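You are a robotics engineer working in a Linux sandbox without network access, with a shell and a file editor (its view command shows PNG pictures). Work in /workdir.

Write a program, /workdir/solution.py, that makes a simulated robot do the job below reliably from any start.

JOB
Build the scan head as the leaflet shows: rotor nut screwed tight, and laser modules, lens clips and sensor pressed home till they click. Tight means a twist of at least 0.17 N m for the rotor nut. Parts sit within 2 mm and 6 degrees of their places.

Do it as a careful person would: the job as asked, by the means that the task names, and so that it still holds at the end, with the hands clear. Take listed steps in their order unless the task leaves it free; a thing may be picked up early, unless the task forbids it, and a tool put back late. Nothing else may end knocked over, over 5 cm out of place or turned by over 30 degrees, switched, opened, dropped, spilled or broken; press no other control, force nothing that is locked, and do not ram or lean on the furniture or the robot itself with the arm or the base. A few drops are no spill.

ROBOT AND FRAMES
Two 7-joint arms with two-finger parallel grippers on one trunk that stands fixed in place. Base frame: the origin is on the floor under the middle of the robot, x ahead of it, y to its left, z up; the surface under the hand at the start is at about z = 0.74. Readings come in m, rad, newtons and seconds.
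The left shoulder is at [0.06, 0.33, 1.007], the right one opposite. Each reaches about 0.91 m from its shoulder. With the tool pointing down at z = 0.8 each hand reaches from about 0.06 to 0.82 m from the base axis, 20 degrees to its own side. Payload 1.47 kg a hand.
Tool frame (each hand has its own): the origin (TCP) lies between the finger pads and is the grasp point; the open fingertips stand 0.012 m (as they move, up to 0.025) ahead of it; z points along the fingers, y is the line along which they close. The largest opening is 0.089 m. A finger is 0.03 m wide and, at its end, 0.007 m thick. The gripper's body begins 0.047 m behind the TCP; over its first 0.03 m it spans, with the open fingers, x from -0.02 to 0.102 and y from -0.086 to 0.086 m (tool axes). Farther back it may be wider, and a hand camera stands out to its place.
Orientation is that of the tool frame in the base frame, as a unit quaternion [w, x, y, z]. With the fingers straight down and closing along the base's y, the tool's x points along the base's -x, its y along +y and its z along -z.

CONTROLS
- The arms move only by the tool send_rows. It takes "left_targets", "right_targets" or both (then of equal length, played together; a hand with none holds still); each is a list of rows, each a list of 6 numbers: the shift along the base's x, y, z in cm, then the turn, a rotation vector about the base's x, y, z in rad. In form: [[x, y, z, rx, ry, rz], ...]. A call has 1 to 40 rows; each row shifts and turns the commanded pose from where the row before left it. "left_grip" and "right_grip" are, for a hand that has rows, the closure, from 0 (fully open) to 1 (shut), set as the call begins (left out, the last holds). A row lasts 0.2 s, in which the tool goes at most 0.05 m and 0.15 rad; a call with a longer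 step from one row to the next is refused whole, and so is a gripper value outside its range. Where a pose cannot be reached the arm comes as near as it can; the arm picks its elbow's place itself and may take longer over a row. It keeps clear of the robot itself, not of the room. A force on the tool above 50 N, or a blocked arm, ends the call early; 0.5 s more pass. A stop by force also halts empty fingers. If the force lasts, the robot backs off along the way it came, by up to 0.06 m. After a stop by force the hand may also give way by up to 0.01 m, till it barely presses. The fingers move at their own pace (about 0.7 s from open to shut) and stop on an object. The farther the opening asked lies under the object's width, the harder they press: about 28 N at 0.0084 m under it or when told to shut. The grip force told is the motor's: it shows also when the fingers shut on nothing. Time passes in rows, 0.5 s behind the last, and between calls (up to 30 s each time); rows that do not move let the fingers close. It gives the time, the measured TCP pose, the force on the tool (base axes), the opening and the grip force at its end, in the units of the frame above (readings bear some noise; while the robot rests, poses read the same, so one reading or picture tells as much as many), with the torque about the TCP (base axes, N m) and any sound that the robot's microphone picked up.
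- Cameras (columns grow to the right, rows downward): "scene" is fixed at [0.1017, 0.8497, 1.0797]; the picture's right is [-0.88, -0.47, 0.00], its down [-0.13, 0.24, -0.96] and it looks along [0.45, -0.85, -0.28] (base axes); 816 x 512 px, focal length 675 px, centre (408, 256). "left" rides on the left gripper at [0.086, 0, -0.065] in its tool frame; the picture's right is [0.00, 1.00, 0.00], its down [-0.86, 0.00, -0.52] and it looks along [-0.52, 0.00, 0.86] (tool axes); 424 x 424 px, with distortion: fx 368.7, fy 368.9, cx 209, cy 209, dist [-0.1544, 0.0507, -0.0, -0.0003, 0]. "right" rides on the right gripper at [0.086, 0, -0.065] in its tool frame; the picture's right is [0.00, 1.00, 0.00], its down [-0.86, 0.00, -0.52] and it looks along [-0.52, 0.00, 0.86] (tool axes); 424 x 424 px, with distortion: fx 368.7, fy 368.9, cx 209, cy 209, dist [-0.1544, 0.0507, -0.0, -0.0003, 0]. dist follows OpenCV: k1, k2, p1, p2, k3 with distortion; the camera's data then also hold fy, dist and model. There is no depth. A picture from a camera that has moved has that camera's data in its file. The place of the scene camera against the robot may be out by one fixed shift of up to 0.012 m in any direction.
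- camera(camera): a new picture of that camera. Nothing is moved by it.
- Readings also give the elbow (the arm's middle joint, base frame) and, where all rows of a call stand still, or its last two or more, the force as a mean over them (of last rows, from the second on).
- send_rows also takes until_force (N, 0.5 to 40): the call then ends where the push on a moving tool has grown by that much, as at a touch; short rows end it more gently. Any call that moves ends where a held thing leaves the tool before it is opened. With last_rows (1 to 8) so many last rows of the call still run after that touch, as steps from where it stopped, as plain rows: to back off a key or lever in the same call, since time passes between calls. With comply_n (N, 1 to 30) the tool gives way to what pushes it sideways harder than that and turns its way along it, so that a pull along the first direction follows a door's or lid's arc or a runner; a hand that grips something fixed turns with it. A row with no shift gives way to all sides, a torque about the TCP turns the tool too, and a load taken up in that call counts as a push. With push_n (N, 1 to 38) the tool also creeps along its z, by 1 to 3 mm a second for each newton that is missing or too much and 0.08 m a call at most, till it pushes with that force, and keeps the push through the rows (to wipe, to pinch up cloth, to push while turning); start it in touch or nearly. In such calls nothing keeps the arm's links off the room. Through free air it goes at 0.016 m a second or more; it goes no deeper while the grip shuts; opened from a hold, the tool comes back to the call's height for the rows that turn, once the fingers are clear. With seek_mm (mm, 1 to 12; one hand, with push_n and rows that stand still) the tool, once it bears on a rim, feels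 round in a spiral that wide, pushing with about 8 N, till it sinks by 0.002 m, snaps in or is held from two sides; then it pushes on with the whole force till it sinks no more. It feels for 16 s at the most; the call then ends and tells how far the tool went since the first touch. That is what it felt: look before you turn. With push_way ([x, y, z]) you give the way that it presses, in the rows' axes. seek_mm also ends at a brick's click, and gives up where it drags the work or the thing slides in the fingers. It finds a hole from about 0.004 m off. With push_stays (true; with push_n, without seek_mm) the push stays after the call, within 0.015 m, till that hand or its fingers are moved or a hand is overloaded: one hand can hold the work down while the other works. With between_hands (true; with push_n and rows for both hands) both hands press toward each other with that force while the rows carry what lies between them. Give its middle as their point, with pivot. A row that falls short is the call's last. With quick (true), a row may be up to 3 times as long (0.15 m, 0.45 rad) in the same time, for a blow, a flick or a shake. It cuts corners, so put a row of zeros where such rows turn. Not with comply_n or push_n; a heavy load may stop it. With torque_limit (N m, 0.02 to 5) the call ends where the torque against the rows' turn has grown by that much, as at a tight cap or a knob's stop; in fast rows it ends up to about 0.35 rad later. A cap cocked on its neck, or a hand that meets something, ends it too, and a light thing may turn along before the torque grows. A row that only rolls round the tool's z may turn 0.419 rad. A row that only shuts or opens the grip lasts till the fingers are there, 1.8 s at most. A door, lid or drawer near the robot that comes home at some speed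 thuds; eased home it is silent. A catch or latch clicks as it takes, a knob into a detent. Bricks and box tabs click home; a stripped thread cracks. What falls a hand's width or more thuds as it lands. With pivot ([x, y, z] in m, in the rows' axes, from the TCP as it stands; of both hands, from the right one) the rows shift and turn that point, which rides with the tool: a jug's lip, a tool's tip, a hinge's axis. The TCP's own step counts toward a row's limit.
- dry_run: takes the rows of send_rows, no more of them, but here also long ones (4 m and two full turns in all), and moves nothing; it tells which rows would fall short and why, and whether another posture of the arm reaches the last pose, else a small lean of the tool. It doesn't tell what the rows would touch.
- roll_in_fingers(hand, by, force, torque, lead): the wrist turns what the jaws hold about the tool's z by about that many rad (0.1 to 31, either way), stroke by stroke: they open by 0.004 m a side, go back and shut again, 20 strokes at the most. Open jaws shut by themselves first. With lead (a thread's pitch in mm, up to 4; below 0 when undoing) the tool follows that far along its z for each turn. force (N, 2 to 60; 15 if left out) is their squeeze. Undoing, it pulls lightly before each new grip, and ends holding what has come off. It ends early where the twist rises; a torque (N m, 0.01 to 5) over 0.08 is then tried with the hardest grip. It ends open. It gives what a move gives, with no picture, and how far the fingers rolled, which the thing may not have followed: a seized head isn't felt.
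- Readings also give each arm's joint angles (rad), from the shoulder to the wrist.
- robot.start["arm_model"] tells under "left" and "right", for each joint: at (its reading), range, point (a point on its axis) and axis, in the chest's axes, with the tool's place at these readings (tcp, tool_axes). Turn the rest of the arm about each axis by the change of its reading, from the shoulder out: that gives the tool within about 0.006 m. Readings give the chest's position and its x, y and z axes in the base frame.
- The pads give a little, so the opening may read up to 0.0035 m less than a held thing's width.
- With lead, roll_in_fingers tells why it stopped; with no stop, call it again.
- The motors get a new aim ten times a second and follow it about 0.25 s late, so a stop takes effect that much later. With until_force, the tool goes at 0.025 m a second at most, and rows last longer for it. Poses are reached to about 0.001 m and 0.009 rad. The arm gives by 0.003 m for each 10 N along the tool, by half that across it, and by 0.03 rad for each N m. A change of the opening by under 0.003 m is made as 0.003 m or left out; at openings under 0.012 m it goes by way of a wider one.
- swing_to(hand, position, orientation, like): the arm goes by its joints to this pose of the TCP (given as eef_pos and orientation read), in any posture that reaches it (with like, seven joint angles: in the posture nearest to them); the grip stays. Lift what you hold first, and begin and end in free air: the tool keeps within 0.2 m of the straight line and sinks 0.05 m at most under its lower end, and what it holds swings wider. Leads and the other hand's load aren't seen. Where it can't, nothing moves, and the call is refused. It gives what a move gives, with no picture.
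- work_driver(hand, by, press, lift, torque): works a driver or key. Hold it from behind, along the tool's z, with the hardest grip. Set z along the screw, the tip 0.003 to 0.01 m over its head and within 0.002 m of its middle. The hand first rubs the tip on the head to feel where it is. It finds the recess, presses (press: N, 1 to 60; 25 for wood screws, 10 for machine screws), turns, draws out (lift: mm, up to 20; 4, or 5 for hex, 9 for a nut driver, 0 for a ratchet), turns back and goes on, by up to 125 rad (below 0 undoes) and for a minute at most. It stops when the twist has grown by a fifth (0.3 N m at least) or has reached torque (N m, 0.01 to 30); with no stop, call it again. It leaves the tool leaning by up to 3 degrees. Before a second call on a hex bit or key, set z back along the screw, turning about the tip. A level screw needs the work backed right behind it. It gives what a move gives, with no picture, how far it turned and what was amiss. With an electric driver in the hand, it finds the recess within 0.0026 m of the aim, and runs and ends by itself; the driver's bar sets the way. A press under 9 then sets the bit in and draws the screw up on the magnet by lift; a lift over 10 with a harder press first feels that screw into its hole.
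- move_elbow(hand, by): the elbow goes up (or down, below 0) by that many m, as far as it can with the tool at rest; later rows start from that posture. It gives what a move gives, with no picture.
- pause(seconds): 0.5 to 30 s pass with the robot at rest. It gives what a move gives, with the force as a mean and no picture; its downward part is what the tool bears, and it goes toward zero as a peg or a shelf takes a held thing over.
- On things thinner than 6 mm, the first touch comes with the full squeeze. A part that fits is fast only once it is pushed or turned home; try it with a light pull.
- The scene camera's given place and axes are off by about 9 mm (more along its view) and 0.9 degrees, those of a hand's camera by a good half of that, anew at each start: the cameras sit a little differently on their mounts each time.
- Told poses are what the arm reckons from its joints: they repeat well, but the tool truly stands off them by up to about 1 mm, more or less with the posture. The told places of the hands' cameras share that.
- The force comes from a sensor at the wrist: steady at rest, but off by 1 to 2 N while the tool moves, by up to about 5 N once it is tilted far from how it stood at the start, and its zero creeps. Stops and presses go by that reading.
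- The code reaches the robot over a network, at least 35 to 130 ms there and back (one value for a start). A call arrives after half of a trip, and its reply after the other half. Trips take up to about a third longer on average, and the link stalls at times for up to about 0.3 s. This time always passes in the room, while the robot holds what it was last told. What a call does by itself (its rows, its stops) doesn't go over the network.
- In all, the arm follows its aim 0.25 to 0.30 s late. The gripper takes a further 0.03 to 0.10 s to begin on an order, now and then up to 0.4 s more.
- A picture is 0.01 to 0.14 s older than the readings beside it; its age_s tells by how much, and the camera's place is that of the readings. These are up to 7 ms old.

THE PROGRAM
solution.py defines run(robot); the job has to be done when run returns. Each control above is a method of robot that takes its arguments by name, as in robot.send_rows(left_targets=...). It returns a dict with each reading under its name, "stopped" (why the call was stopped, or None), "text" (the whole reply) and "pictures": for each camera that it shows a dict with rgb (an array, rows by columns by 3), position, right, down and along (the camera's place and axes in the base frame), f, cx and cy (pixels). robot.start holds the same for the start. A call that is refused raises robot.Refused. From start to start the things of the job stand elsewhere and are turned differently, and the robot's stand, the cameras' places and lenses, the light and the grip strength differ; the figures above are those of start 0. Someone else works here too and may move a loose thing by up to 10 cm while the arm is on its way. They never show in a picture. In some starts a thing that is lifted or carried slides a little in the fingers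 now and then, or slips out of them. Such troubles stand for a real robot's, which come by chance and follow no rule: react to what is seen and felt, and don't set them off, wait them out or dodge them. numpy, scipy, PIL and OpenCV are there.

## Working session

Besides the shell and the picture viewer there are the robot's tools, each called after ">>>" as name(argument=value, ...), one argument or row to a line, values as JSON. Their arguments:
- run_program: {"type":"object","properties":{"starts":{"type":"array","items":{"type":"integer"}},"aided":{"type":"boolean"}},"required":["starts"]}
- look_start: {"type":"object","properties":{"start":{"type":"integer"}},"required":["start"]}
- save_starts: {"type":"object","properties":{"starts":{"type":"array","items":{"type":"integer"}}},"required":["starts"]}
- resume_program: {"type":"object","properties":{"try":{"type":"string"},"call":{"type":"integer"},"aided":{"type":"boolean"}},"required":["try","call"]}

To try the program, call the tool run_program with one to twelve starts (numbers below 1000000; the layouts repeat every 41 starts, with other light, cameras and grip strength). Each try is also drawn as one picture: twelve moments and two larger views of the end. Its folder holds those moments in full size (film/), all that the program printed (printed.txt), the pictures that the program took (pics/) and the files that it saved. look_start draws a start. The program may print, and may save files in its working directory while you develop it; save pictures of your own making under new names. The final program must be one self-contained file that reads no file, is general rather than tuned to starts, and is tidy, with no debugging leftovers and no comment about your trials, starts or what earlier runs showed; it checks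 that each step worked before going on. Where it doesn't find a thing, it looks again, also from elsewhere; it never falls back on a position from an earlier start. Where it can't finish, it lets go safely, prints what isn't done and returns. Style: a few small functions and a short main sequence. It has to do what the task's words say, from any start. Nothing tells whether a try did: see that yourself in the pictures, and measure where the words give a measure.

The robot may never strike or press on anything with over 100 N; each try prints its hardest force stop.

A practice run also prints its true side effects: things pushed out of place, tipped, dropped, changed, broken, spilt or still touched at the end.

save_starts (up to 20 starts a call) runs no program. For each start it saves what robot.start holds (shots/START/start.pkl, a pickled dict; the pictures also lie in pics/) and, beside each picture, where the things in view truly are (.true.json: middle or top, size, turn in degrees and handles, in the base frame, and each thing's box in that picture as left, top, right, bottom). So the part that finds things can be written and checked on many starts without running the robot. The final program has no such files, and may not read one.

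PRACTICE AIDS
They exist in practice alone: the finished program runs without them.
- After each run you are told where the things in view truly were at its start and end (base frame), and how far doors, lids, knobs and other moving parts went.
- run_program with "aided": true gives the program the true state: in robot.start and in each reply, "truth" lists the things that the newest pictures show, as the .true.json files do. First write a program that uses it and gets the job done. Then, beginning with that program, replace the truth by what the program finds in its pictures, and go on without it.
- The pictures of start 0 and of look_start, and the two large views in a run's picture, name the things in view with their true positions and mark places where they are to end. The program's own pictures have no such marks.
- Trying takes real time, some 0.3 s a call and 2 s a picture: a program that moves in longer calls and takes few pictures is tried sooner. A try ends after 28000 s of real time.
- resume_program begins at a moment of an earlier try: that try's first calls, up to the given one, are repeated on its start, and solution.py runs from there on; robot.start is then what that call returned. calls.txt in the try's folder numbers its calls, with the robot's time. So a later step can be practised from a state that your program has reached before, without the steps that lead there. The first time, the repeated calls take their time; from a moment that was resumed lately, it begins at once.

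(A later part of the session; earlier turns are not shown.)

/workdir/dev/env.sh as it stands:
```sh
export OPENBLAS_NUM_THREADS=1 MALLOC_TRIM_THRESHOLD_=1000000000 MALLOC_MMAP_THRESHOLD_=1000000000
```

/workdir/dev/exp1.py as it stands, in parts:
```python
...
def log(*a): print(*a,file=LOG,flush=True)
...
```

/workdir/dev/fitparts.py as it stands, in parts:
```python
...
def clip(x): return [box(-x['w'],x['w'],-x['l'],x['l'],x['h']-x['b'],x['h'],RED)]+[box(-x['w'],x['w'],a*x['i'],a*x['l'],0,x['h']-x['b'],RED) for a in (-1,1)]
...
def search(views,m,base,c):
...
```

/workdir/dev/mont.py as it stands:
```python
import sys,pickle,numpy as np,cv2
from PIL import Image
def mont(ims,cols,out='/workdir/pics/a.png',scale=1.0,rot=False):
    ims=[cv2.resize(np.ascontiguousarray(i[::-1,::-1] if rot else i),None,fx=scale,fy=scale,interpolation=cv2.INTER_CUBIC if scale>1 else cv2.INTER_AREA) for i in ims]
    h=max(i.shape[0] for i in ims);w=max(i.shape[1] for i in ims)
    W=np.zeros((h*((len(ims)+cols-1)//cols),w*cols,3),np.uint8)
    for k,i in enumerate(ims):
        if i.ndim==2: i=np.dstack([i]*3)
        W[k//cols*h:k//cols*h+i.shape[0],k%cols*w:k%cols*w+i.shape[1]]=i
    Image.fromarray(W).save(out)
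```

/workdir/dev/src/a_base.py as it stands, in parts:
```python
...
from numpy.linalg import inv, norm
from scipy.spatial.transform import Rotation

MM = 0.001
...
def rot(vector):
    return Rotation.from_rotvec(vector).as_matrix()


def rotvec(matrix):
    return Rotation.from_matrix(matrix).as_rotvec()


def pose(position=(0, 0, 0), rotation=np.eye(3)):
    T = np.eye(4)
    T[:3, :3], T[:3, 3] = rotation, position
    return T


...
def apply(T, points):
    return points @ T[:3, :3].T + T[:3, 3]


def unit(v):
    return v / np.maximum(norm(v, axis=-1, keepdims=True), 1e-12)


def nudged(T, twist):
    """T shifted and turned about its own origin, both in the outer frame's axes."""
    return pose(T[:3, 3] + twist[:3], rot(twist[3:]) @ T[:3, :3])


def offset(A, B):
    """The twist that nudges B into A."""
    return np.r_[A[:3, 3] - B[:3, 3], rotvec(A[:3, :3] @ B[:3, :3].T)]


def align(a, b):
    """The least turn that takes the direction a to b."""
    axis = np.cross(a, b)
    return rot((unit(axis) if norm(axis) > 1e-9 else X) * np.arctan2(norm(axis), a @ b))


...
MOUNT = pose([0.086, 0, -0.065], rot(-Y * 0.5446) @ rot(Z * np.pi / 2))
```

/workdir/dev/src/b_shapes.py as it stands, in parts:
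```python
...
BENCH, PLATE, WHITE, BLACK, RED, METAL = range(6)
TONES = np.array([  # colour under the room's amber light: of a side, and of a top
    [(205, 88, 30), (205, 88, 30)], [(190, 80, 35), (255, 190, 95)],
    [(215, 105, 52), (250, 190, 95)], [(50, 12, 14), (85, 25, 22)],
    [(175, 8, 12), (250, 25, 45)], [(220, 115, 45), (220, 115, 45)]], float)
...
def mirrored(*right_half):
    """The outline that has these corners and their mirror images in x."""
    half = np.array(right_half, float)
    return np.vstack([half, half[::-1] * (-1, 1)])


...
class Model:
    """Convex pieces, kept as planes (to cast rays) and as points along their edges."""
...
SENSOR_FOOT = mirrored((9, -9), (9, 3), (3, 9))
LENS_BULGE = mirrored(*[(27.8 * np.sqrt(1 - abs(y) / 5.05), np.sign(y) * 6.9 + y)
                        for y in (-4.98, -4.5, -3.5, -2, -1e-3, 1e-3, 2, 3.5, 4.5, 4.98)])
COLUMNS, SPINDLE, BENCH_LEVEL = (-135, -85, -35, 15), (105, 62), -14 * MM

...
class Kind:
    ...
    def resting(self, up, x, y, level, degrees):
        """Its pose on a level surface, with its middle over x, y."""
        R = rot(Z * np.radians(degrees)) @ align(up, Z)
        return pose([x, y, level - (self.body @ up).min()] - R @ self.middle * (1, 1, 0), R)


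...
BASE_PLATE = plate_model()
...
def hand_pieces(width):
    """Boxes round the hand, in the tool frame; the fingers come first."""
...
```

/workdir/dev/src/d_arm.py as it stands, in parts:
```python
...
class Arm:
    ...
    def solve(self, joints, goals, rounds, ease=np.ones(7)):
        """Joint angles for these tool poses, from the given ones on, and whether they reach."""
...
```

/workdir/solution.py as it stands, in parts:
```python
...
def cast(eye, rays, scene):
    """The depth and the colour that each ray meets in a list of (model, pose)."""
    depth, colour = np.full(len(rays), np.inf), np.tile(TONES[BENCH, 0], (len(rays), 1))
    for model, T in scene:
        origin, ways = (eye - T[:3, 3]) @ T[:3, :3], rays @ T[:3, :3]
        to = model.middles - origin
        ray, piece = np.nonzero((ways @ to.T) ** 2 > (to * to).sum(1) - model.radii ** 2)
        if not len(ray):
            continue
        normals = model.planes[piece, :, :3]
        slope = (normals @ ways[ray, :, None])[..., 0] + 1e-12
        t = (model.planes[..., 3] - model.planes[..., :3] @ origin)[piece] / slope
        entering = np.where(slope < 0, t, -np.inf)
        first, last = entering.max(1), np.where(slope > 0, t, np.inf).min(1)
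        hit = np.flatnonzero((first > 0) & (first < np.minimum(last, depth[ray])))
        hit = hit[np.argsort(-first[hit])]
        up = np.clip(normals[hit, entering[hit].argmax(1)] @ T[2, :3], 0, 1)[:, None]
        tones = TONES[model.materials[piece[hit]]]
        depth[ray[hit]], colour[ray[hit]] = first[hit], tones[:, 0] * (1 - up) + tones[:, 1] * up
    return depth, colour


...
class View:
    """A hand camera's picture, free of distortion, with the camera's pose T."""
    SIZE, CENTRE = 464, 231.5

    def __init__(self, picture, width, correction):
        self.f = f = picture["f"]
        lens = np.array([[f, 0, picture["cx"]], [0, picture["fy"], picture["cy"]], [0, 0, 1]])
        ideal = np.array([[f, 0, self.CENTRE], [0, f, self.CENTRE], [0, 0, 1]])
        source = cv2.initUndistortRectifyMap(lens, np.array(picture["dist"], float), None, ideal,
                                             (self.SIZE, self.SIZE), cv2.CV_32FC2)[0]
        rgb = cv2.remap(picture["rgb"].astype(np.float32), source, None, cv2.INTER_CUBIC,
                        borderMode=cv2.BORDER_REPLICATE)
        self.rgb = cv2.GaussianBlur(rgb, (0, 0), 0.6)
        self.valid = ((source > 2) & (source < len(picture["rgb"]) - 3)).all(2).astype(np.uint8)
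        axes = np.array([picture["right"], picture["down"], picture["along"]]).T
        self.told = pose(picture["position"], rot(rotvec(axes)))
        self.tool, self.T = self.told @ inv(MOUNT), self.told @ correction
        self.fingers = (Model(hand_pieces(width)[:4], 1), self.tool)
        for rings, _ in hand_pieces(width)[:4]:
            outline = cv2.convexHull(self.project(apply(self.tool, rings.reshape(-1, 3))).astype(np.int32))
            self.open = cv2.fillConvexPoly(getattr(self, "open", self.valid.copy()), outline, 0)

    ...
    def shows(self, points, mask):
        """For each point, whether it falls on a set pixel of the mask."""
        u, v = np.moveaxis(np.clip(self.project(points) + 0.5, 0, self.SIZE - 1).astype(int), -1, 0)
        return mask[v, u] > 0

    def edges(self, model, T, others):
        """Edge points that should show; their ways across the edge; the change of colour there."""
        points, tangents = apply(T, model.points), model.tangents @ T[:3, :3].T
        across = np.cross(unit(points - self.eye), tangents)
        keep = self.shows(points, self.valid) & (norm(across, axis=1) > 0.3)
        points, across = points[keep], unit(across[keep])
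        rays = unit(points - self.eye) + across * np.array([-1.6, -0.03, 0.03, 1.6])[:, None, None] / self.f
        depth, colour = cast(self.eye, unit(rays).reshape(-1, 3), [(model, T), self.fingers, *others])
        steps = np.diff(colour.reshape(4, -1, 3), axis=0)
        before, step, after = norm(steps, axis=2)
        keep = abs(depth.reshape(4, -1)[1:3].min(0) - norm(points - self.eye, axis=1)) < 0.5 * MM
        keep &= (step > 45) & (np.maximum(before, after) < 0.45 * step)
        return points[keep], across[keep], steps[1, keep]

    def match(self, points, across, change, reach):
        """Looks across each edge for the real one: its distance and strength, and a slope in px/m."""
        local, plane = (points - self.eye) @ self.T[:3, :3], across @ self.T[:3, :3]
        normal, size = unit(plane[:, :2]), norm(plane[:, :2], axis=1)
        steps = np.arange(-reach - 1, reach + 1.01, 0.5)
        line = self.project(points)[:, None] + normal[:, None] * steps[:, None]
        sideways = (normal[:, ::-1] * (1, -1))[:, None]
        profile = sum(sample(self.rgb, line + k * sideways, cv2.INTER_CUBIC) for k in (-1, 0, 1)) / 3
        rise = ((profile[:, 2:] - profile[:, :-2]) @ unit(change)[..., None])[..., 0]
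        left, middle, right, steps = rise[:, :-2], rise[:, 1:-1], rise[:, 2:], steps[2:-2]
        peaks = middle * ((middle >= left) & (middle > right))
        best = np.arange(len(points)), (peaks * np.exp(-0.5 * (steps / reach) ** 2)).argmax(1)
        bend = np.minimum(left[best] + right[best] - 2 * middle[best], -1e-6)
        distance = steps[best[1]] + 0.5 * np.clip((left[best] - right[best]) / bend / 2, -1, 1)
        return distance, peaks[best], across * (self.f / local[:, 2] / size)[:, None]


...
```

```bash
cd /workdir
cat > dev/src/c_sight.py <<'E'

# ---------------------------------------------------------------- sight

def cast(eye, rays, scene):
    """The depth and the colour that each ray meets in a list of (model, pose)."""
    depth, colour = np.full(len(rays), np.inf), np.tile(TONES[BENCH, 0], (len(rays), 1))
    for model, T in scene:
        origin, ways = (eye - T[:3, 3]) @ T[:3, :3], rays @ T[:3, :3]
        to = model.middles - origin
        ray, piece = np.nonzero((ways @ to.T) ** 2 > (to * to).sum(1) - model.radii ** 2)
        if not len(ray):
            continue
        normals = model.planes[piece, :, :3]
        slope = (normals @ ways[ray, :, None])[..., 0] + 1e-12
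        t = (model.planes[..., 3] - model.planes[..., :3] @ origin)[piece] / slope
        entering = np.where(slope < 0, t, -np.inf)
        first, last = entering.max(1), np.where(slope > 0, t, np.inf).min(1)
        hit = np.flatnonzero((first > 0) & (first < np.minimum(last, depth[ray])))
        hit = hit[np.argsort(-first[hit])]
        up = np.clip(normals[hit, entering[hit].argmax(1)] @ T[2, :3], 0, 1)[:, None]
        tones = TONES[model.materials[piece[hit]]]
        depth[ray[hit]], colour[ray[hit]] = first[hit], tones[:, 0] * (1 - up) + tones[:, 1] * up
    return depth, colour


def sample(image, pixels, smooth=cv2.INTER_LINEAR):
    return cv2.remap(image, pixels.astype(np.float32), None, smooth, borderMode=cv2.BORDER_REPLICATE)


GAMMA = 1.0
class View:
    """A hand camera's picture, free of distortion, with the camera's pose T."""
    SIZE, CENTRE = 464, 231.5

    def __init__(self, picture, width, correction=np.eye(4), bloom=0.0):
        self.f = f = picture["f"]
        lens = np.array([[f, 0, picture["cx"]], [0, picture["fy"], picture["cy"]], [0, 0, 1]])
        ideal = np.array([[f, 0, self.CENTRE], [0, f, self.CENTRE], [0, 0, 1]])
        source = cv2.initUndistortRectifyMap(lens, np.array(picture["dist"], float), None, ideal,
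                                             (self.SIZE, self.SIZE), cv2.CV_32FC2)[0]
        self.rgb = cv2.GaussianBlur(sample(255*(picture["rgb"].astype(np.float32)/255)**GAMMA, source, cv2.INTER_CUBIC), (0, 0), 0.6)
        axes = np.array([picture["right"], picture["down"], picture["along"]]).T
        self.told, self.bloom = pose(picture["position"], rot(rotvec(axes))), bloom
        self.tool, self.T = self.told @ inv(MOUNT), self.told @ correction
        fingers = hand_pieces(width)[:4]
        self.fingers = (Model(fingers, 1), self.tool)
        self.valid = ((source > 2) & (source < len(picture["rgb"]) - 3)).all(2).astype(np.uint8)
        self.open = self.valid.copy()
        for rings, _ in fingers:
            corners = self.project(apply(self.tool, rings.reshape(-1, 3)))
            cv2.fillConvexPoly(self.open, cv2.convexHull(corners.astype(np.int32)), 0)

    @property
    def eye(self):
        return self.T[:3, 3]

    def project(self, points):
        seen = (points - self.eye) @ self.T[:3, :3]
        return seen[..., :2] / np.maximum(seen[..., 2:], 0.01) * self.f + self.CENTRE

    def rays(self, pixels):
        return unit(np.insert(pixels - self.CENTRE, 2, self.f, -1)) @ self.T[:3, :3].T

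    def shows(self, points, mask):
        """For each point, whether it falls on a set pixel of the mask."""
        u, v = np.moveaxis(np.clip(self.project(points) + 0.5, 0, self.SIZE - 1).astype(int), -1, 0)
        return mask[v, u] > 0

    def edges(self, model, T, others):
        """Edge points that should show; their ways across the edge; the change of colour there."""
        points, tangents = apply(T, model.points), model.tangents @ T[:3, :3].T
        across = np.cross(unit(points - self.eye), tangents)
        keep = self.shows(points, self.valid) & (norm(across, axis=1) > 0.3)
        points, across = points[keep], unit(across[keep])
        rays = unit(points - self.eye) + across * np.array([-1.6, -0.03, 0.03, 1.6])[:, None, None] / self.f
        depth, colour = cast(self.eye, unit(rays).reshape(-1, 3), [(model, T), self.fingers, *others])
        steps = np.diff(colour.reshape(4, -1, 3), axis=0)
        before, step, after = norm(steps, axis=2)
        keep = abs(depth.reshape(4, -1)[1:3].min(0) - norm(points - self.eye, axis=1)) < 0.5 * MM
        keep &= (step > 45) & (np.maximum(before, after) < 0.45 * step)
        return points[keep], across[keep], steps[1, keep]

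    def match(self, points, across, change, reach):
        """Looks across each edge for the real one: its distance and strength, and a slope in px/m."""
        if not len(points):
            return np.zeros(0), np.zeros(0), across
        local, plane = (points - self.eye) @ self.T[:3, :3], across @ self.T[:3, :3]
        normal, size = unit(plane[:, :2]), norm(plane[:, :2], axis=1)
        steps = np.arange(-reach - 1, reach + 1.01, 0.5)
        line = self.project(points)[:, None] + normal[:, None] * steps[:, None]
        sideways = (normal[:, ::-1] * (1, -1))[:, None]
        profile = sum(sample(self.rgb, line + k * sideways, cv2.INTER_CUBIC) for k in (-1, 0, 1)) / 3
        rise = ((profile[:, 2:] - profile[:, :-2]) @ unit(change)[..., None])[..., 0]
        left, middle, right, steps = rise[:, :-2], rise[:, 1:-1], rise[:, 2:], steps[2:-2]
        peaks = middle * ((middle >= left) & (middle > right))
        best = np.arange(len(points)), (peaks * np.exp(-0.5 * (steps / reach) ** 2)).argmax(1)
        bend = np.minimum(left[best] + right[best] - 2 * middle[best], -1e-6)
        distance = steps[best[1]] + 0.5 * np.clip((left[best] - right[best]) / bend / 2, -1, 1)
        return distance, peaks[best], across * (self.f / local[:, 2] / size)[:, None]


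@dataclass
class Fit:
    T: np.ndarray
    certainty: np.ndarray  # the inverse covariance of a nudge to T
    found: float           # how many edge points were found where they should be
    expected: int
    bloom: float


def fit(model, T, views, others, spread, reaches=(5, 3, 2), axes=np.eye(3)):
    """Lays a model's edges on those in the pictures; T may be off by spread along and about the axes."""
    frame, start = np.kron(np.eye(2), axes), T
    prior = np.zeros((7, 7)); prior[:6,:6] = frame @ np.diag(1 / np.square(spread)) @ frame.T; prior[6,6]=1
    for reach in reaches:
        slopes, distances, weights = [], [], []
        for view in views:
            points, across, change = view.edges(model, T, others)
            distance, strength, slope = view.match(points, across, change, reach)
            slopes.append(np.c_[slope, np.cross(points - T[:3, 3], slope), np.sign(change.sum(1))])
            distances.append(distance)
            weights.append(np.clip((strength - 3) / 12, 0, 1))
        A, b, weights = np.vstack(slopes), np.concatenate(distances), np.concatenate(weights)
        step = np.zeros(7)
        for tolerance in np.geomspace(reach / 2, reach / 6, 5):
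            w = weights / (1 + ((b - A @ step) / tolerance) ** 2)
            certainty = A.T @ (A * w[:, None]) + prior
            step = np.linalg.solve(certainty, A.T @ (w * b) + prior @ np.r_[offset(start, T),0])
        T = nudged(T, step[:6])
    return Fit(T, inv(inv(certainty)[:6,:6]), (weights * (abs(b - A @ step) < 1)).sum(), len(b), step[6])
E
cat > dev/lib.py <<'E'
import glob,pickle,time,sys,os
exec(''.join(open(f).read() for f in sorted(glob.glob('/workdir/dev/src/[a-y]_*.py'))))
from mont import mont
np.set_printoptions(precision=2,suppress=True,linewidth=180)
def load(s):
    return pickle.load(open(glob.glob(f'/workdir/runs/00[78]_start{s}/shots.pkl')[0],'rb'))
def draw(v,scene,z=2,win=None,colour=(0,255,255)):
    im=cv2.resize(np.clip(v.rgb,0,255).astype('u1'),None,fx=z,fy=z,interpolation=cv2.INTER_CUBIC)
    for i,(m,T) in enumerate(scene):
        P,_,_=v.edges(m,T,scene[:i]+scene[i+1:])
        for u in (v.project(P)+0.5)*z-0.5: cv2.circle(im,tuple(np.round(u*16).astype(int)),10,colour,-1,cv2.LINE_AA,4)
    if win is not None:
        c=v.project(np.array(win[0])); r=win[1]; im=cv2.getRectSubPix(im,(2*r*z,2*r*z),tuple(map(float,np.round(c*z))))
    return im
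E
cat > dev/t1.py <<'E'
exec(open('lib.py').read())
for s in range(0,12,2):
    P,S=load(s)
    for g in (1.0,1.6,2.2):
        GAMMA=g; out=[]
        for p in S:
            if p['tag']!='calib': continue
            v=View(p,p['width']); t=time.time()
            f=fit(BASE_PLATE,P,[v],[],[.01]*3+[.02]*3,(16,10,6,3,2,2))
            out.append(f"{f.bloom:.2f}/{f.found/f.expected:.2f}/{(f.T[2,3]-.754)*1e3:.1f}")
        print(s,g,' '.join(out),round(time.time()-t,2))
E
. dev/env.sh; cd dev; python t1.py
```

```text
0 1.0 -0.10/1.00/10.1 -0.14/0.95/7.9 -0.11/0.99/9.2 -0.12/0.95/7.6 -0.50/0.95/3.1 -0.57/0.95/2.0 -0.51/0.98/2.3 -0.50/0.98/2.4 0.84
0 1.6 0.04/1.00/10.2 0.01/0.95/7.8 0.02/0.99/9.1 0.02/0.96/7.6 -0.17/0.95/3.1 -0.21/0.95/2.0 -0.19/0.97/2.3 -0.15/0.98/2.4 0.73
0 2.2 0.14/0.99/10.2 0.13/0.96/7.8 0.12/0.99/9.1 0.13/0.96/7.6 0.06/0.95/3.2 0.03/0.95/2.0 0.02/0.97/2.3 0.09/0.97/2.4 0.81
2 1.0 -0.08/0.99/9.6 -0.12/0.95/10.3 -0.10/0.99/10.4 -0.11/0.94/10.8 -0.28/0.94/8.1 -0.34/0.95/5.7 -0.30/0.96/7.5 -0.24/0.98/6.1 1.02
2 1.6 0.05/0.99/9.6 0.02/0.94/10.3 0.01/0.99/10.4 0.01/0.95/10.8 -0.09/0.94/8.1 -0.14/0.96/5.7 -0.12/0.97/7.5 -0.04/0.98/6.1 1.08
2 2.2 0.15/0.99/9.6 0.13/0.92/10.2 0.10/0.99/10.3 0.10/0.95/10.7 0.04/0.93/8.1 -0.01/0.96/5.7 0.01/0.97/7.5 0.10/0.97/6.1 0.95
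4 1.0 -0.42/0.99/4.5 -0.47/0.96/1.5 -0.41/0.99/2.6 -0.45/0.96/1.4 -0.07/0.95/-4.3 -0.10/0.95/-5.5 -0.08/0.96/-5.0 -0.08/0.98/-5.6 1.05
4 1.6 -0.10/0.99/4.5 -0.14/0.96/1.5 -0.11/0.99/2.5 -0.12/0.96/1.4 0.01/0.95/-4.3 -0.01/0.95/-5.5 -0.00/0.96/-5.0 0.01/0.98/-5.6 1.06
4 2.2 0.13/0.99/4.6 0.10/0.95/1.4 0.10/0.98/2.5 0.11/0.96/1.4 0.08/0.94/-4.3 0.06/0.95/-5.6 0.06/0.96/-5.0 0.08/0.97/-5.7 1.06
6 1.0 -0.33/1.00/-3.7 -0.38/0.97/-3.1 -0.33/0.98/-2.9 -0.37/0.97/-2.8 -0.39/0.96/5.1 -0.47/0.95/6.6 -0.42/0.98/5.8 -0.23/0.31/8.3 0.92
6 1.6 -0.09/1.00/-3.6 -0.11/0.97/-3.1 -0.09/0.98/-2.9 -0.11/0.97/-2.8 -0.11/0.96/5.1 -0.18/0.96/6.6 -0.14/0.98/5.8 -0.06/0.32/8.3 0.55
6 2.2 0.07/0.99/-3.6 0.07/0.96/-3.1 0.07/0.98/-2.9 0.07/0.97/-2.8 0.08/0.95/5.1 0.02/0.95/6.6 0.05/0.97/5.8 0.10/0.32/8.5 0.55
8 1.0 -0.31/0.99/-6.8 -0.34/0.97/-6.3 -0.29/0.98/-6.8 -0.34/0.98/-7.6 -0.05/0.96/-7.2 -0.10/0.95/-7.5 -0.05/0.96/-7.8 -0.05/0.98/-6.2 0.78
8 1.6 -0.07/0.99/-6.7 -0.08/0.97/-6.4 -0.05/0.98/-6.8 -0.07/0.98/-7.6 0.04/0.96/-7.2 -0.01/0.95/-7.5 0.04/0.96/-7.8 0.05/0.98/-6.2 0.6
8 2.2 0.09/0.99/-6.7 0.11/0.97/-6.4 0.12/0.98/-6.8 0.11/0.98/-7.6 0.12/0.95/-7.2 0.05/0.94/-7.5 0.12/0.96/-7.8 0.14/0.98/-6.2 0.84
10 1.0 -0.09/0.99/-0.1 -0.12/0.97/0.3 -0.10/0.98/0.9 -0.10/0.95/0.8 -0.11/0.97/-6.8 -0.14/0.97/-5.3 -0.14/0.98/-6.6 -0.08/0.98/-4.8 0.7
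10 1.6 0.02/0.99/-0.1 -0.00/0.97/0.3 0.01/0.98/0.9 0.01/0.95/0.8 -0.04/0.96/-6.8 -0.07/0.96/-5.3 -0.07/0.98/-6.6 0.00/0.98/-4.9 0.71
10 2.2 0.11/0.99/-0.1 0.09/0.96/0.2 0.08/0.98/0.9 0.09/0.96/0.8 0.01/0.96/-6.8 -0.02/0.96/-5.3 -0.02/0.98/-6.6 0.06/0.98/-4.9 1.08
```

```bash
cd /workdir
python - <<'E'
import re
s=open('/workdir/dev/src/c_sight.py').read()
s=s.replace('GAMMA = 1.0\n','')
s=s.replace('''correction=np.eye(4), bloom=0.0):''','''correction):''')
s=s.replace('''        self.rgb = cv2.GaussianBlur(sample(255*(picture["rgb"].astype(np.float32)/255)**GAMMA, source, cv2.INTER_CUBIC), (0, 0), 0.6)
''','''        light = sample((picture["rgb"].astype(np.float32) / 255) ** GAMMA, source, cv2.INTER_CUBIC)
        self.light = cv2.GaussianBlur(np.maximum(light, 0), (0, 0), 0.6)
        self.rgb = 255 * self.light ** (1 / GAMMA)
''')
s=s.replace("self.told, self.bloom = pose(picture[\"position\"], rot(rotvec(axes))), bloom","self.told = pose(picture[\"position\"], rot(rotvec(axes)))")
s=s.replace("# ---------------------------------------------------------------- sight\n","# ---------------------------------------------------------------- sight\n\nGAMMA = 2.2\n\n")
i=s.index('    def edges(')
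s=s[:i]+'''    def edges(self, model, T, others):
        """The model's edge points that should show, their ways across the edge, and its change of colour."""
        points = apply(T, model.points)
        across = np.cross(unit(points - self.eye), model.tangents @ T[:3, :3].T)
        keep = self.shows(points, self.valid) & (norm(across, axis=1) > 0.3)
        points, across = points[keep], unit(across[keep])
        rays = unit(points - self.eye) + across * np.array([-1.6, -0.03, 0.03, 1.6])[:, None, None] / self.f
        depth, colour = cast(self.eye, unit(rays).reshape(-1, 3), [(model, T), self.fingers, *others])
        steps = np.diff(colour.reshape(4, -1, 3), axis=0)
        before, step, after = norm(steps, axis=2)
        keep = abs(depth.reshape(4, -1)[1:3].min(0) - norm(points - self.eye, axis=1)) < 0.5 * MM
        keep &= (step > 45) & (np.maximum(before, after) < 0.45 * step)
        return apply(inv(T), points[keep]), across[keep] @ T[:3, :3], steps[1, keep]

    def match(self, T, edges, reach):
        """For each edge point: how its place goes with a nudge to T, how far off it is seen, how clearly."""
        points, across, hue = apply(T, edges[0]), edges[1] @ T[:3, :3].T, unit(edges[2])[..., None]
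        if not len(points):
            return np.zeros((0, 6)), np.zeros(0), np.zeros(0)
        plane = across @ self.T[:3, :2]
        normal, steps = unit(plane)[:, None], np.arange(-reach - 1, reach + 1.01, 0.5)
        line = self.project(points)[:, None] + normal * steps[:, None]
        profile = sum(sample(self.light, line + k * normal[..., ::-1] * (1, -1), cv2.INTER_CUBIC) for k in (-1, 0, 1)) / 3
        rise = ((profile[:, 2:] - profile[:, :-2]) @ hue)[..., 0]
        left, middle, right, steps = rise[:, :-2], rise[:, 1:-1], rise[:, 2:], steps[2:-2]
        peaks = middle * ((middle >= left) & (middle > right)) / np.sqrt(abs(profile[:, 2:-2] @ hue ** 2)[..., 0] + 0.01)
        best = np.arange(len(points)), (peaks * np.exp(-0.5 * (steps / reach) ** 2)).argmax(1)
        bend = np.minimum(left[best] + right[best] - 2 * middle[best], -1e-9)
        distance = steps[best[1]] + 0.5 * np.clip((left[best] - right[best]) / bend / 2, -1, 1)
        slope = across * (self.f / ((points - self.eye) @ self.T[:3, 2]) / norm(plane, axis=1))[:, None]
        return np.c_[slope, np.cross(points - T[:3, 3], slope)], distance, np.clip((peaks[best] - 0.02) / 0.06, 0, 1)


@dataclass
class Fit:
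    T: np.ndarray
    doubt: np.ndarray  # the covariance of a nudge to T
    expected: int      # how many edge points should show
    share: float       # the share of them that does


def fit(model, T, views, others, spread, reaches=(5, 3, 2), axes=np.eye(3)):
    """Lays a model's edges on those in the pictures; T may be off by spread, along and about the axes."""
    frame, start = np.kron(np.eye(2), axes), T
    prior = frame @ np.diag(1 / np.square(spread)) @ frame.T
    for count, reach in enumerate(reaches):
        if count % 3 == 0:
            edges = [view.edges(model, T, others) for view in views]
        matches = [view.match(T, its_edges, reach) for view, its_edges in zip(views, edges)]
        slopes, distances, clarity = map(np.concatenate, zip(*matches))
        step = np.zeros(6)
        for tolerance in np.geomspace(reach / 2, reach / 6, 5):
            weighted = slopes.T * clarity / (1 + ((distances - slopes @ step) / tolerance) ** 2)
            doubt = inv(weighted @ slopes + prior)
            step = doubt @ (weighted @ distances + prior @ offset(start, T))
        T = nudged(T, step)
    found = clarity @ (abs(distances - slopes @ step) < 1)
    return Fit(T, doubt, len(clarity), found / max(len(clarity), 1))


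def spread(level, height, tilt, turn):
    """Six doubts from mm across and along z, and degrees of tilt and of turn."""
    return np.r_[np.array([level, level, height]) * MM, np.radians([tilt, tilt, turn])]


def calibrated(sightings, plate):
    """The camera's true seat on the hand and the plate's pose, from (view, fit of the plate) pairs."""
    arm_noise = np.diag(np.square(spread(0.4, 0.4, 0.08, 0.08)))
    plate = pose([*plate[:2, 3], BENCH_Z + PLATE_THICKNESS], align(plate[:3, 2], Z) @ plate[:3, :3])

    def misfit(x):
        correction, moved = nudged(np.eye(4), x[:6]), nudged(plate, x[6:])
        return np.concatenate([x / np.r_[spread(6, 6, 0.6, 0.6), spread(30, 1, 0.05, 5)]] + [
            np.linalg.solve(np.linalg.cholesky(found.doubt + arm_noise),
                            offset(view.told @ correction @ inv(view.T) @ found.T, moved))
            for view, found in sightings])

    x = least_squares(misfit, np.zeros(12), x_scale=MM).x
    return nudged(np.eye(4), x[:6]), nudged(plate, x[6:])
'''
open('/workdir/dev/src/c_sight.py','w').write(s)
s=open('/workdir/dev/src/a_base.py').read()
s=s.replace("from scipy.spatial.transform","from scipy.optimize import least_squares\nfrom scipy.spatial.transform")
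open('/workdir/dev/src/a_base.py','w').write(s)
s=open('/workdir/dev/src/b_shapes.py').read()
s=s.replace("COLUMNS, SPINDLE, BENCH_LEVEL = (-135, -85, -35, 15), (105, 62), -14 * MM","COLUMNS, SPINDLE = (-135, -85, -35, 15), (105, 62)\nBENCH_Z, PLATE_THICKNESS = 0.74, 14 * MM")
s=s.replace('''LENS_BULGE = mirrored(*[(27.8 * np.sqrt(1 - abs(y) / 5.05), np.sign(y) * 6.9 + y)
                        for y in (-4.98, -4.5, -3.5, -2, -1e-3, 1e-3, 2, 3.5, 4.5, 4.98)])''','''LENS_BULGE = [(side * x, side * (6.9 + 5 * (1 - (x / 27.8) ** 2)))
              for side in (-1, 1) for x in np.linspace(-27.8, 27.8, 9)]''')
open('/workdir/dev/src/b_shapes.py','w').write(s)
E
cat > dev/t1.py <<'E'
exec(open('lib.py').read())
cal={}
for s in range(12):
    P,S=load(s); 
    for hand in ('left','right'):
        C=np.eye(4); sight=[]; out=[]; t=time.time()
        for p in S:
            if p['tag']!='calib' or p['hand']!=hand: continue
            v=View(p,p['width'],C)
            f=fit(BASE_PLATE,P,[v],[],spread(10,10,1,1),(20,12,7,4,2,2))
            out.append(f"{f.share:.2f}")
            if f.share>0.7: sight.append((v,f)); C,P=calibrated(sight,P)
        res=np.array([offset(v.told@C@inv(v.T)@f.T,P) for v,f in sight])*1e3
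        cal[s,hand]=(C,P)
        print(s,hand[0],' '.join(out),offset(C,np.eye(4))*1e3,P[:3,3]*1e3,np.sqrt((res**2).mean(0)),round(time.time()-t,1))
pickle.dump(cal,open('cal.pkl','wb'))
E
. dev/env.sh; cd dev; python t1.py
```

```text
0 l 1.00 0.98 0.99 0.98 [-4.98  0.35 10.36 -1.68  3.61 -0.78] [400.36  79.68 753.78] [0.15 0.08 0.12 0.62 0.64 0.31] 3.9
0 r 0.95 0.96 0.98 0.97 [-1.   -0.15  3.08  0.44 -1.93 -2.71] [400.46  80.46 753.67] [0.15 0.12 0.21 0.37 0.44 0.32] 2.0
1 l 0.99 0.98 0.98 0.98 [  2.33  -3.89  -1.21  -2.64 -12.59  -0.63] [ 549.26 -118.92  753.57] [0.04 0.07 0.39 1.07 0.89 0.52] 2.6
1 r 0.95 0.97 0.98 0.97 [  2.6    0.02   4.93 -11.99  -4.49   9.56] [ 550.13 -120.4   753.59] [0.11 0.09 0.28 0.52 0.56 0.52] 2.5
2 l 0.99 0.98 0.99 0.97 [ 1.14 -5.09  9.23  2.31 -9.88 -4.58] [549.84 -20.28 753.92] [0.25 0.18 0.5  1.15 1.54 1.37] 2.4
2 r 0.94 0.96 0.97 0.98 [-0.66  0.94  9.81 -3.33 -5.52 -2.63] [550.52 -20.26 752.9 ] [0.32 0.27 0.51 0.55 0.94 1.06] 2.5
3 l 0.99 0.98 0.99 0.98 [-3.62  2.49  5.13 -0.45 -2.05  4.47] [499.89  29.99 753.65] [0.16 0.13 0.12 0.7  0.58 0.56] 2.4
3 r 0.95 0.95 0.99 0.98 [ 1.04 -0.94 -3.12  7.79  9.2   3.76] [500.71  30.9  753.68] [0.12 0.15 0.12 0.31 0.52 0.62] 2.5
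4 l 0.99 0.97 0.98 0.98 [-7.16  2.04  4.54 -2.74  5.73 -5.08] [549.24  30.65 753.47] [0.18 0.05 0.25 0.61 1.33 0.42] 2.2
4 r 0.96 0.97 0.99 0.98 [-1.62  4.05 -3.62 -1.43  3.13 -2.13] [550.11  29.71 753.79] [0.08 0.1  0.13 0.2  0.35 0.19] 1.9
5 l 0.99 0.98 0.98 0.97 [-1.3  -1.84  6.07 -3.04 -8.34 -1.61] [549.91 -19.87 753.51] [0.17 0.05 0.08 0.53 0.29 0.6 ] 2.0
5 r 0.95 0.97 0.99 0.97 [-1.26  1.86  7.93  3.69  4.61  2.42] [550.69 -19.7  753.96] [0.04 0.06 0.17 0.23 0.27 0.41] 1.9
6 l 0.99 0.98 0.98 0.98 [ 0.13 -0.78 -3.16 -5.61 -8.27  0.79] [ 499.5  -169.66  753.85] [0.15 0.19 0.13 0.5  1.6  0.57] 2.0
6 r 0.96 0.96 0.98 0.98 [-2.61 -3.91  5.22  2.78 -7.5   1.35] [ 500.17 -169.98  753.54] [0.21 0.2  0.16 0.43 0.93 0.38] 2.0
7 l 0.99 0.99 0.98 0.99 [-3.69 -1.09  0.29 -4.31 -6.81  3.66] [ 500.77 -170.37  753.43] [0.18 0.04 0.19 0.71 0.73 0.5 ] 2.2
7 r 0.96 0.97 0.98 0.98 [ 2.03 -0.62 -1.1  -3.69  4.23  1.48] [ 501.31 -169.77  753.69] [0.09 0.06 0.14 0.66 0.54 0.19] 2.3
8 l 0.99 0.99 0.98 0.99 [  0.02  -0.54  -6.13 -15.01   4.5    0.14] [499.94 -20.16 753.52] [0.05 0.05 0.14 0.46 0.45 0.2 ] 2.4
8 r 0.96 0.98 0.99 0.98 [-0.41 -0.97 -6.72 -8.03 -8.18 -0.72] [500.33 -20.18 753.13] [0.15 0.16 0.16 0.33 0.31 0.17] 2.0
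9 l 0.99 0.98 0.98 0.99 [-0.66 -1.75 -3.77 -5.59 -4.38 -2.83] [550.5  -69.97 753.26] [0.14 0.11 0.1  0.84 0.49 0.78] 1.8
9 r 0.95 0.97 0.99 0.98 [-1.17  3.5  -7.56 -1.8   0.73 -6.91] [550.25 -70.32 753.25] [0.13 0.12 0.23 0.77 0.95 0.24] 1.9
10 l 0.99 0.98 0.98 0.97 [ 1.37  0.8   0.26  0.41 -1.93 -2.61] [549.74 -19.61 754.56] [0.19 0.02 0.43 0.72 0.62 0.72] 2.1
10 r 0.97 0.96 0.98 0.98 [ 2.1  -3.24 -7.08 -6.62 -5.01  9.26] [549.96 -20.04 753.62] [0.19 0.21 0.19 0.37 0.94 0.96] 2.0
11 l 0.99 0.98 0.98 0.99 [ 0.03  0.58  4.39 -1.66 -1.72 -3.58] [ 499.68 -119.6   754.05] [0.1  0.12 0.27 0.47 0.3  0.29] 1.7
11 r 0.95 0.95 0.98 0.98 [-3.74  1.26 -2.82  4.74  2.04 -6.23] [ 500.45 -120.97  753.63] [0.04 0.05 0.15 0.56 0.89 0.48] 1.7
```

```bash
cd /workdir; cat > dev/t2.py <<'E'
exec(open('lib.py').read())
cal=pickle.load(open('cal.pkl','rb'))
ims=[]
for s,k in ((0,0),(3,8),(6,9),(9,1),(4,11),(10,2)):
    P,S=load(s); p=S[k]; C,P=cal[s,p['hand']]; v=View(p,p['width'],C)
    t=time.time()
    px=np.stack(np.meshgrid(np.arange(0,464,2),np.arange(0,464,2)),-1).astype(float)
    d,c=cast(v.eye,v.rays(px).reshape(-1,3),[(BASE_PLATE,P)]); print(time.time()-t)
    free=(v.open[::2,::2]>0)&np.isinf(d).reshape(232,232)
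    bench=np.median(v.rgb[::2,::2][free],0); print(bench)
    con=np.log((v.rgb[...,:2]+25)/(bench[:2]+25))
    ims+=[np.clip(v.rgb,0,255).astype('u1'),np.clip(128+con[...,0]*160,0,255).astype('u1'),np.clip(128+con[...,1]*160,0,255).astype('u1')]
mont(ims,6,scale=0.6)
E
. dev/env.sh; cd dev; python t2.py
```

```text
1.194319248199463
[198.39  77.05  24.34]
0.2677285671234131
[217.    85.98  23.6 ]
0.07482695579528809
[216.86  87.45  21.1 ]
0.15266799926757812
[235.04  98.3   30.57]
1.6342849731445312
[210.84  74.47  23.37]
0.10722899436950684
[217.85  99.99  24.85]
```

View /workdir/pics/a.png

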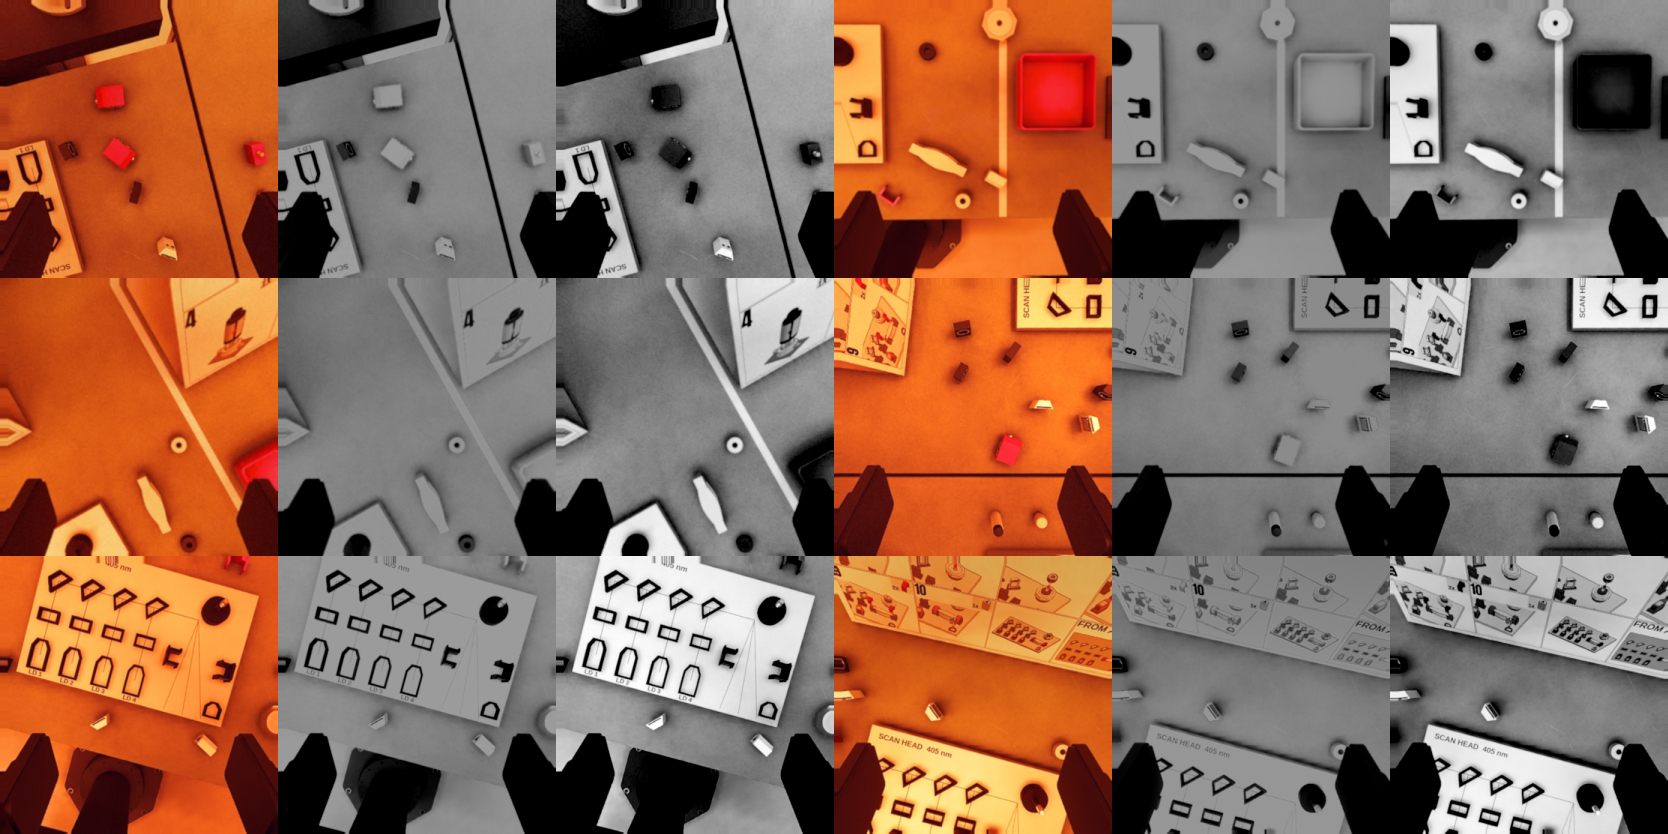

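```bash
cd /workdir; cat > dev/src/e_find.py <<'E'


# ---------------------------------------------------------------- telling parts apart

CELL = 3 * MM
GRID = np.stack(np.meshgrid(np.arange(0.1, 1.1, CELL), np.arange(-0.85, 0.75, CELL), BENCH_Z, indexing="ij"), -1)[:, :, 0]


def contrast(rgb, bench=TONES[BENCH, 0]):
    """Red and green against the bench's; the light holds next to no blue."""
    return np.log((rgb[..., :2] + 25) / (bench[:2] + 25))


def morph(image, how, across, along):
    return cv2.morphologyEx(image, how, np.ones((int(along / CELL) | 1, int(across / CELL) | 1), np.uint8))


def blots(view, scene):
    """Spots on the bench that nothing in the scene explains, each with its colour; and the bare cells."""
    free = view.open.copy()
    for model, T in scene:
        view.blank(free, apply(T, model.corners))
    free = cv2.erode(free, np.ones((7, 7), np.uint8))
    shown = view.shows(GRID, free)
    red, green = np.moveaxis(contrast(sample(view.rgb, view.project(GRID)), view.bench), -1, 0) * shown
    bare = shown & (green < 0.2) & (green > -0.4)
    round_about = cv2.blur(bare * 1.0, (31, 31)) / (cv2.blur(shown * 1.0, (31, 31)) + 0.05)
    found = []
    for image, least in ((green, 0.22), (-green, 0.45)):
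        lines = np.maximum(morph(image, cv2.MORPH_OPEN, 0, 0.13), morph(image, cv2.MORPH_OPEN, 0.13, 0))
        mask = ((image - np.maximum(lines, 0) > least) & (round_about > 0.4)).astype(np.uint8)
        count, labels, stats, _ = cv2.connectedComponentsWithStats(morph(mask, cv2.MORPH_CLOSE, 0.008, 0.008))
        for label in np.flatnonzero((stats[:, 4] > 7) & (stats[:, 4] < 600)):
            cells = labels == label
            material = WHITE if image is green else RED if np.percentile(red[cells], 70) > -0.3 else BLACK
            ray = unit(view.eye - GRID[cells].mean(0))
            found.append((GRID[cells].mean(0) + ray / ray[2] * 0.014, material))
    return found, bare


class Patch:
    """The piece of a picture round a spot, to weigh guesses at what is there."""

    def __init__(self, view, spot, radius, others, samples=48):
        self.view, self.spot = view, spot
        self.step = 2 * radius / samples * view.f / norm(spot - view.eye)
        span = (np.arange(samples) - (samples - 1) / 2) * self.step
        pixels = view.project(spot) + np.stack(np.meshgrid(span, span), -1)
        self.rays, self.shape = view.rays(pixels).reshape(-1, 3), (samples, samples, -1)
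        depth, colour = cast(view.eye, self.rays, others)
        on_plate = (colour == TONES[PLATE, 1]).all(1)
        usable = sample(view.open, pixels, cv2.INTER_NEAREST)[..., None] * (np.isinf(depth) | on_plate).reshape(self.shape)
        seen, known = contrast(sample(view.rgb, pixels), view.bench), contrast(colour).reshape(self.shape)
        self.terms = (np.dstack([((known - 2 * seen) * known).sum(2), 2 * seen, -np.ones((samples, samples))]) * usable).astype(np.float32)

    def weigh(self, model, T, slack=0):
        """How much better the picture is explained with the model in it, shifted by up to slack samples."""
        depth, colour = cast(self.view.eye, self.rays, [(model, T)])
        drawn = contrast(colour).reshape(self.shape)
        terms = np.dstack([np.isfinite(depth).reshape(self.shape), drawn, (drawn ** 2).sum(2)]).astype(np.float32)
        gains = cv2.matchTemplate(np.pad(self.terms, ((slack, slack), (slack, slack), (0, 0))), terms, cv2.TM_CCORR)
        _, gain, _, shift = cv2.minMaxLoc(gains)
        ray = self.view.rays(self.view.project(self.spot) + (np.array(shift) - slack) * self.step)
        moved = self.view.eye + ray * (self.spot[2] - self.view.eye[2]) / ray[2]
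        return gain * self.step ** 2, pose(moved - self.spot) @ T


RESTING = spread(4, 0.6, 0.4, 12)


def guesses(views, spot, kinds, others, level):
    """What may rest at a spot, the likeliest first: (gain, kind, fit). The last view leads the search."""
    found, judges = [], [Patch(view, spot, 0.06, others, 96) for view in views]
    for kind in kinds:
        patch, rough = Patch(views[-1], spot, kind.radius + 0.012, others, 40), []
        for up in kind.rests:
            for degrees in range(0, 360 // kind.folds if up[2] else 360, 15):
                rough.append(patch.weigh(kind.model, kind.resting(up, *spot[:2], level, degrees), 9))
        rough.sort(key=lambda guess: -guess[0])
        kept = []
        for gain, T in rough:
            if gain > 0.6 * rough[0][0] > 0 and len(kept) < 8 and all(norm(offset(T, other)[3:]) > 0.4 for other in kept):
                kept.append(T)
                result = fit(kind.model, T, views, others, RESTING, (5, 3, 2, 2))
                found.append((sum(judge.weigh(kind.model, result.T)[0] for judge in judges), kind, result))
    return sorted(found, key=lambda guess: -guess[0])
E
python - <<'E'
s=open('/workdir/dev/src/c_sight.py').read()
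s=s.replace('''            corners = self.project(apply(self.tool, rings.reshape(-1, 3)))
            cv2.fillConvexPoly(self.open, cv2.convexHull(corners.astype(np.int32)), 0)
''','''            self.blank(self.open, apply(self.tool, rings.reshape(-1, 3)))
        self.bench = self.bench_colour()

    def bench_colour(self):
        """The commonest colour that isn't as pale as the plate or the leaflet."""
        rgb = self.rgb[::4, ::4][self.open[::4, ::4] > 0]
        greens = np.linspace(45, 125, 41)
        votes = np.exp(-np.square((rgb[:, 1, None] - greens) / 8)).sum(0)
        return np.median(rgb[abs(rgb[:, 1] - greens[votes.argmax()]) < 15], axis=0)

    def blank(self, mask, corners):
        cv2.fillConvexPoly(mask, cv2.convexHull(self.project(corners).astype(np.int32)), 0)
''')
s=s.replace('''        origin, ways = (eye - T[:3, 3]) @ T[:3, :3], rays @ T[:3, :3]
        to = model.middles - origin
        ray, piece = np.nonzero((ways @ to.T) ** 2 > (to * to).sum(1) - model.radii ** 2)
''','''        origin, ways = (eye - T[:3, 3]) @ T[:3, :3], rays @ T[:3, :3]
        to = model.middles - origin
        ray, piece = np.nonzero((ways @ to.T) ** 2 > (to * to).sum(1) - model.radii ** 2)
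''')
open('/workdir/dev/src/c_sight.py','w').write(s)
E
cat > dev/t2.py <<'E'
exec(open('lib.py').read())
cal=pickle.load(open('cal.pkl','rb'))
ims=[]
for s in (1,3):
  P,S=load(s)
  for p in S:
    if p['tag']!='survey': continue
    C,P=cal[s,p['hand']]; v=View(p,p['width'],C)
    t=time.time(); B,bare=blots(v,[(BASE_PLATE,P)]); 
    im=np.clip(v.rgb,0,255).astype('u1')
    m=np.zeros((464,464),'u1'); uv=v.project(GRID[bare]).astype(int); im[uv[:,1].clip(0,463),uv[:,0].clip(0,463)]=(0,160,0)
    for sp,mat in B: cv2.circle(im,tuple(v.project(sp).astype(int).tolist()),9,{WHITE:(255,255,255),RED:(0,255,255),BLACK:(0,0,255)}[mat],2)
    ims.append(im); print(len(B),v.bench,round(time.time()-t,2),end=' | ')
mont(ims,4,scale=0.85)
E
. dev/env.sh; cd dev; python t2.py
```

```text
17 [168.22  59.88  16.86] 0.1 | 14 [163.65  54.82  16.1 ] 0.09 | 9 [161.98  53.71  15.75] 0.07 | 10 [166.43  56.46  17.05] 0.06 | 14 [167.6   54.27  15.24] 0.06 | 11 [149.98  46.71  12.77] 0.06 | 9 [164.24  50.99  15.29] 0.05 | 10 [165.39  53.69  15.52] 0.07 | 18 [219.75 102.72  28.18] 0.08 | 19 [204.86  90.69  25.32] 0.08 | 7 [193.92  83.55  23.32] 0.07 | 7 [207.67  93.45  26.04] 0.08 | 13 [219.51  92.85  24.42] 0.08 | 17 [229.91  95.97  25.77] 0.09 | 12 [213.01  80.88  23.59] 0.08 | 10 [223.    92.66  25.24] 0.09 | 
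```

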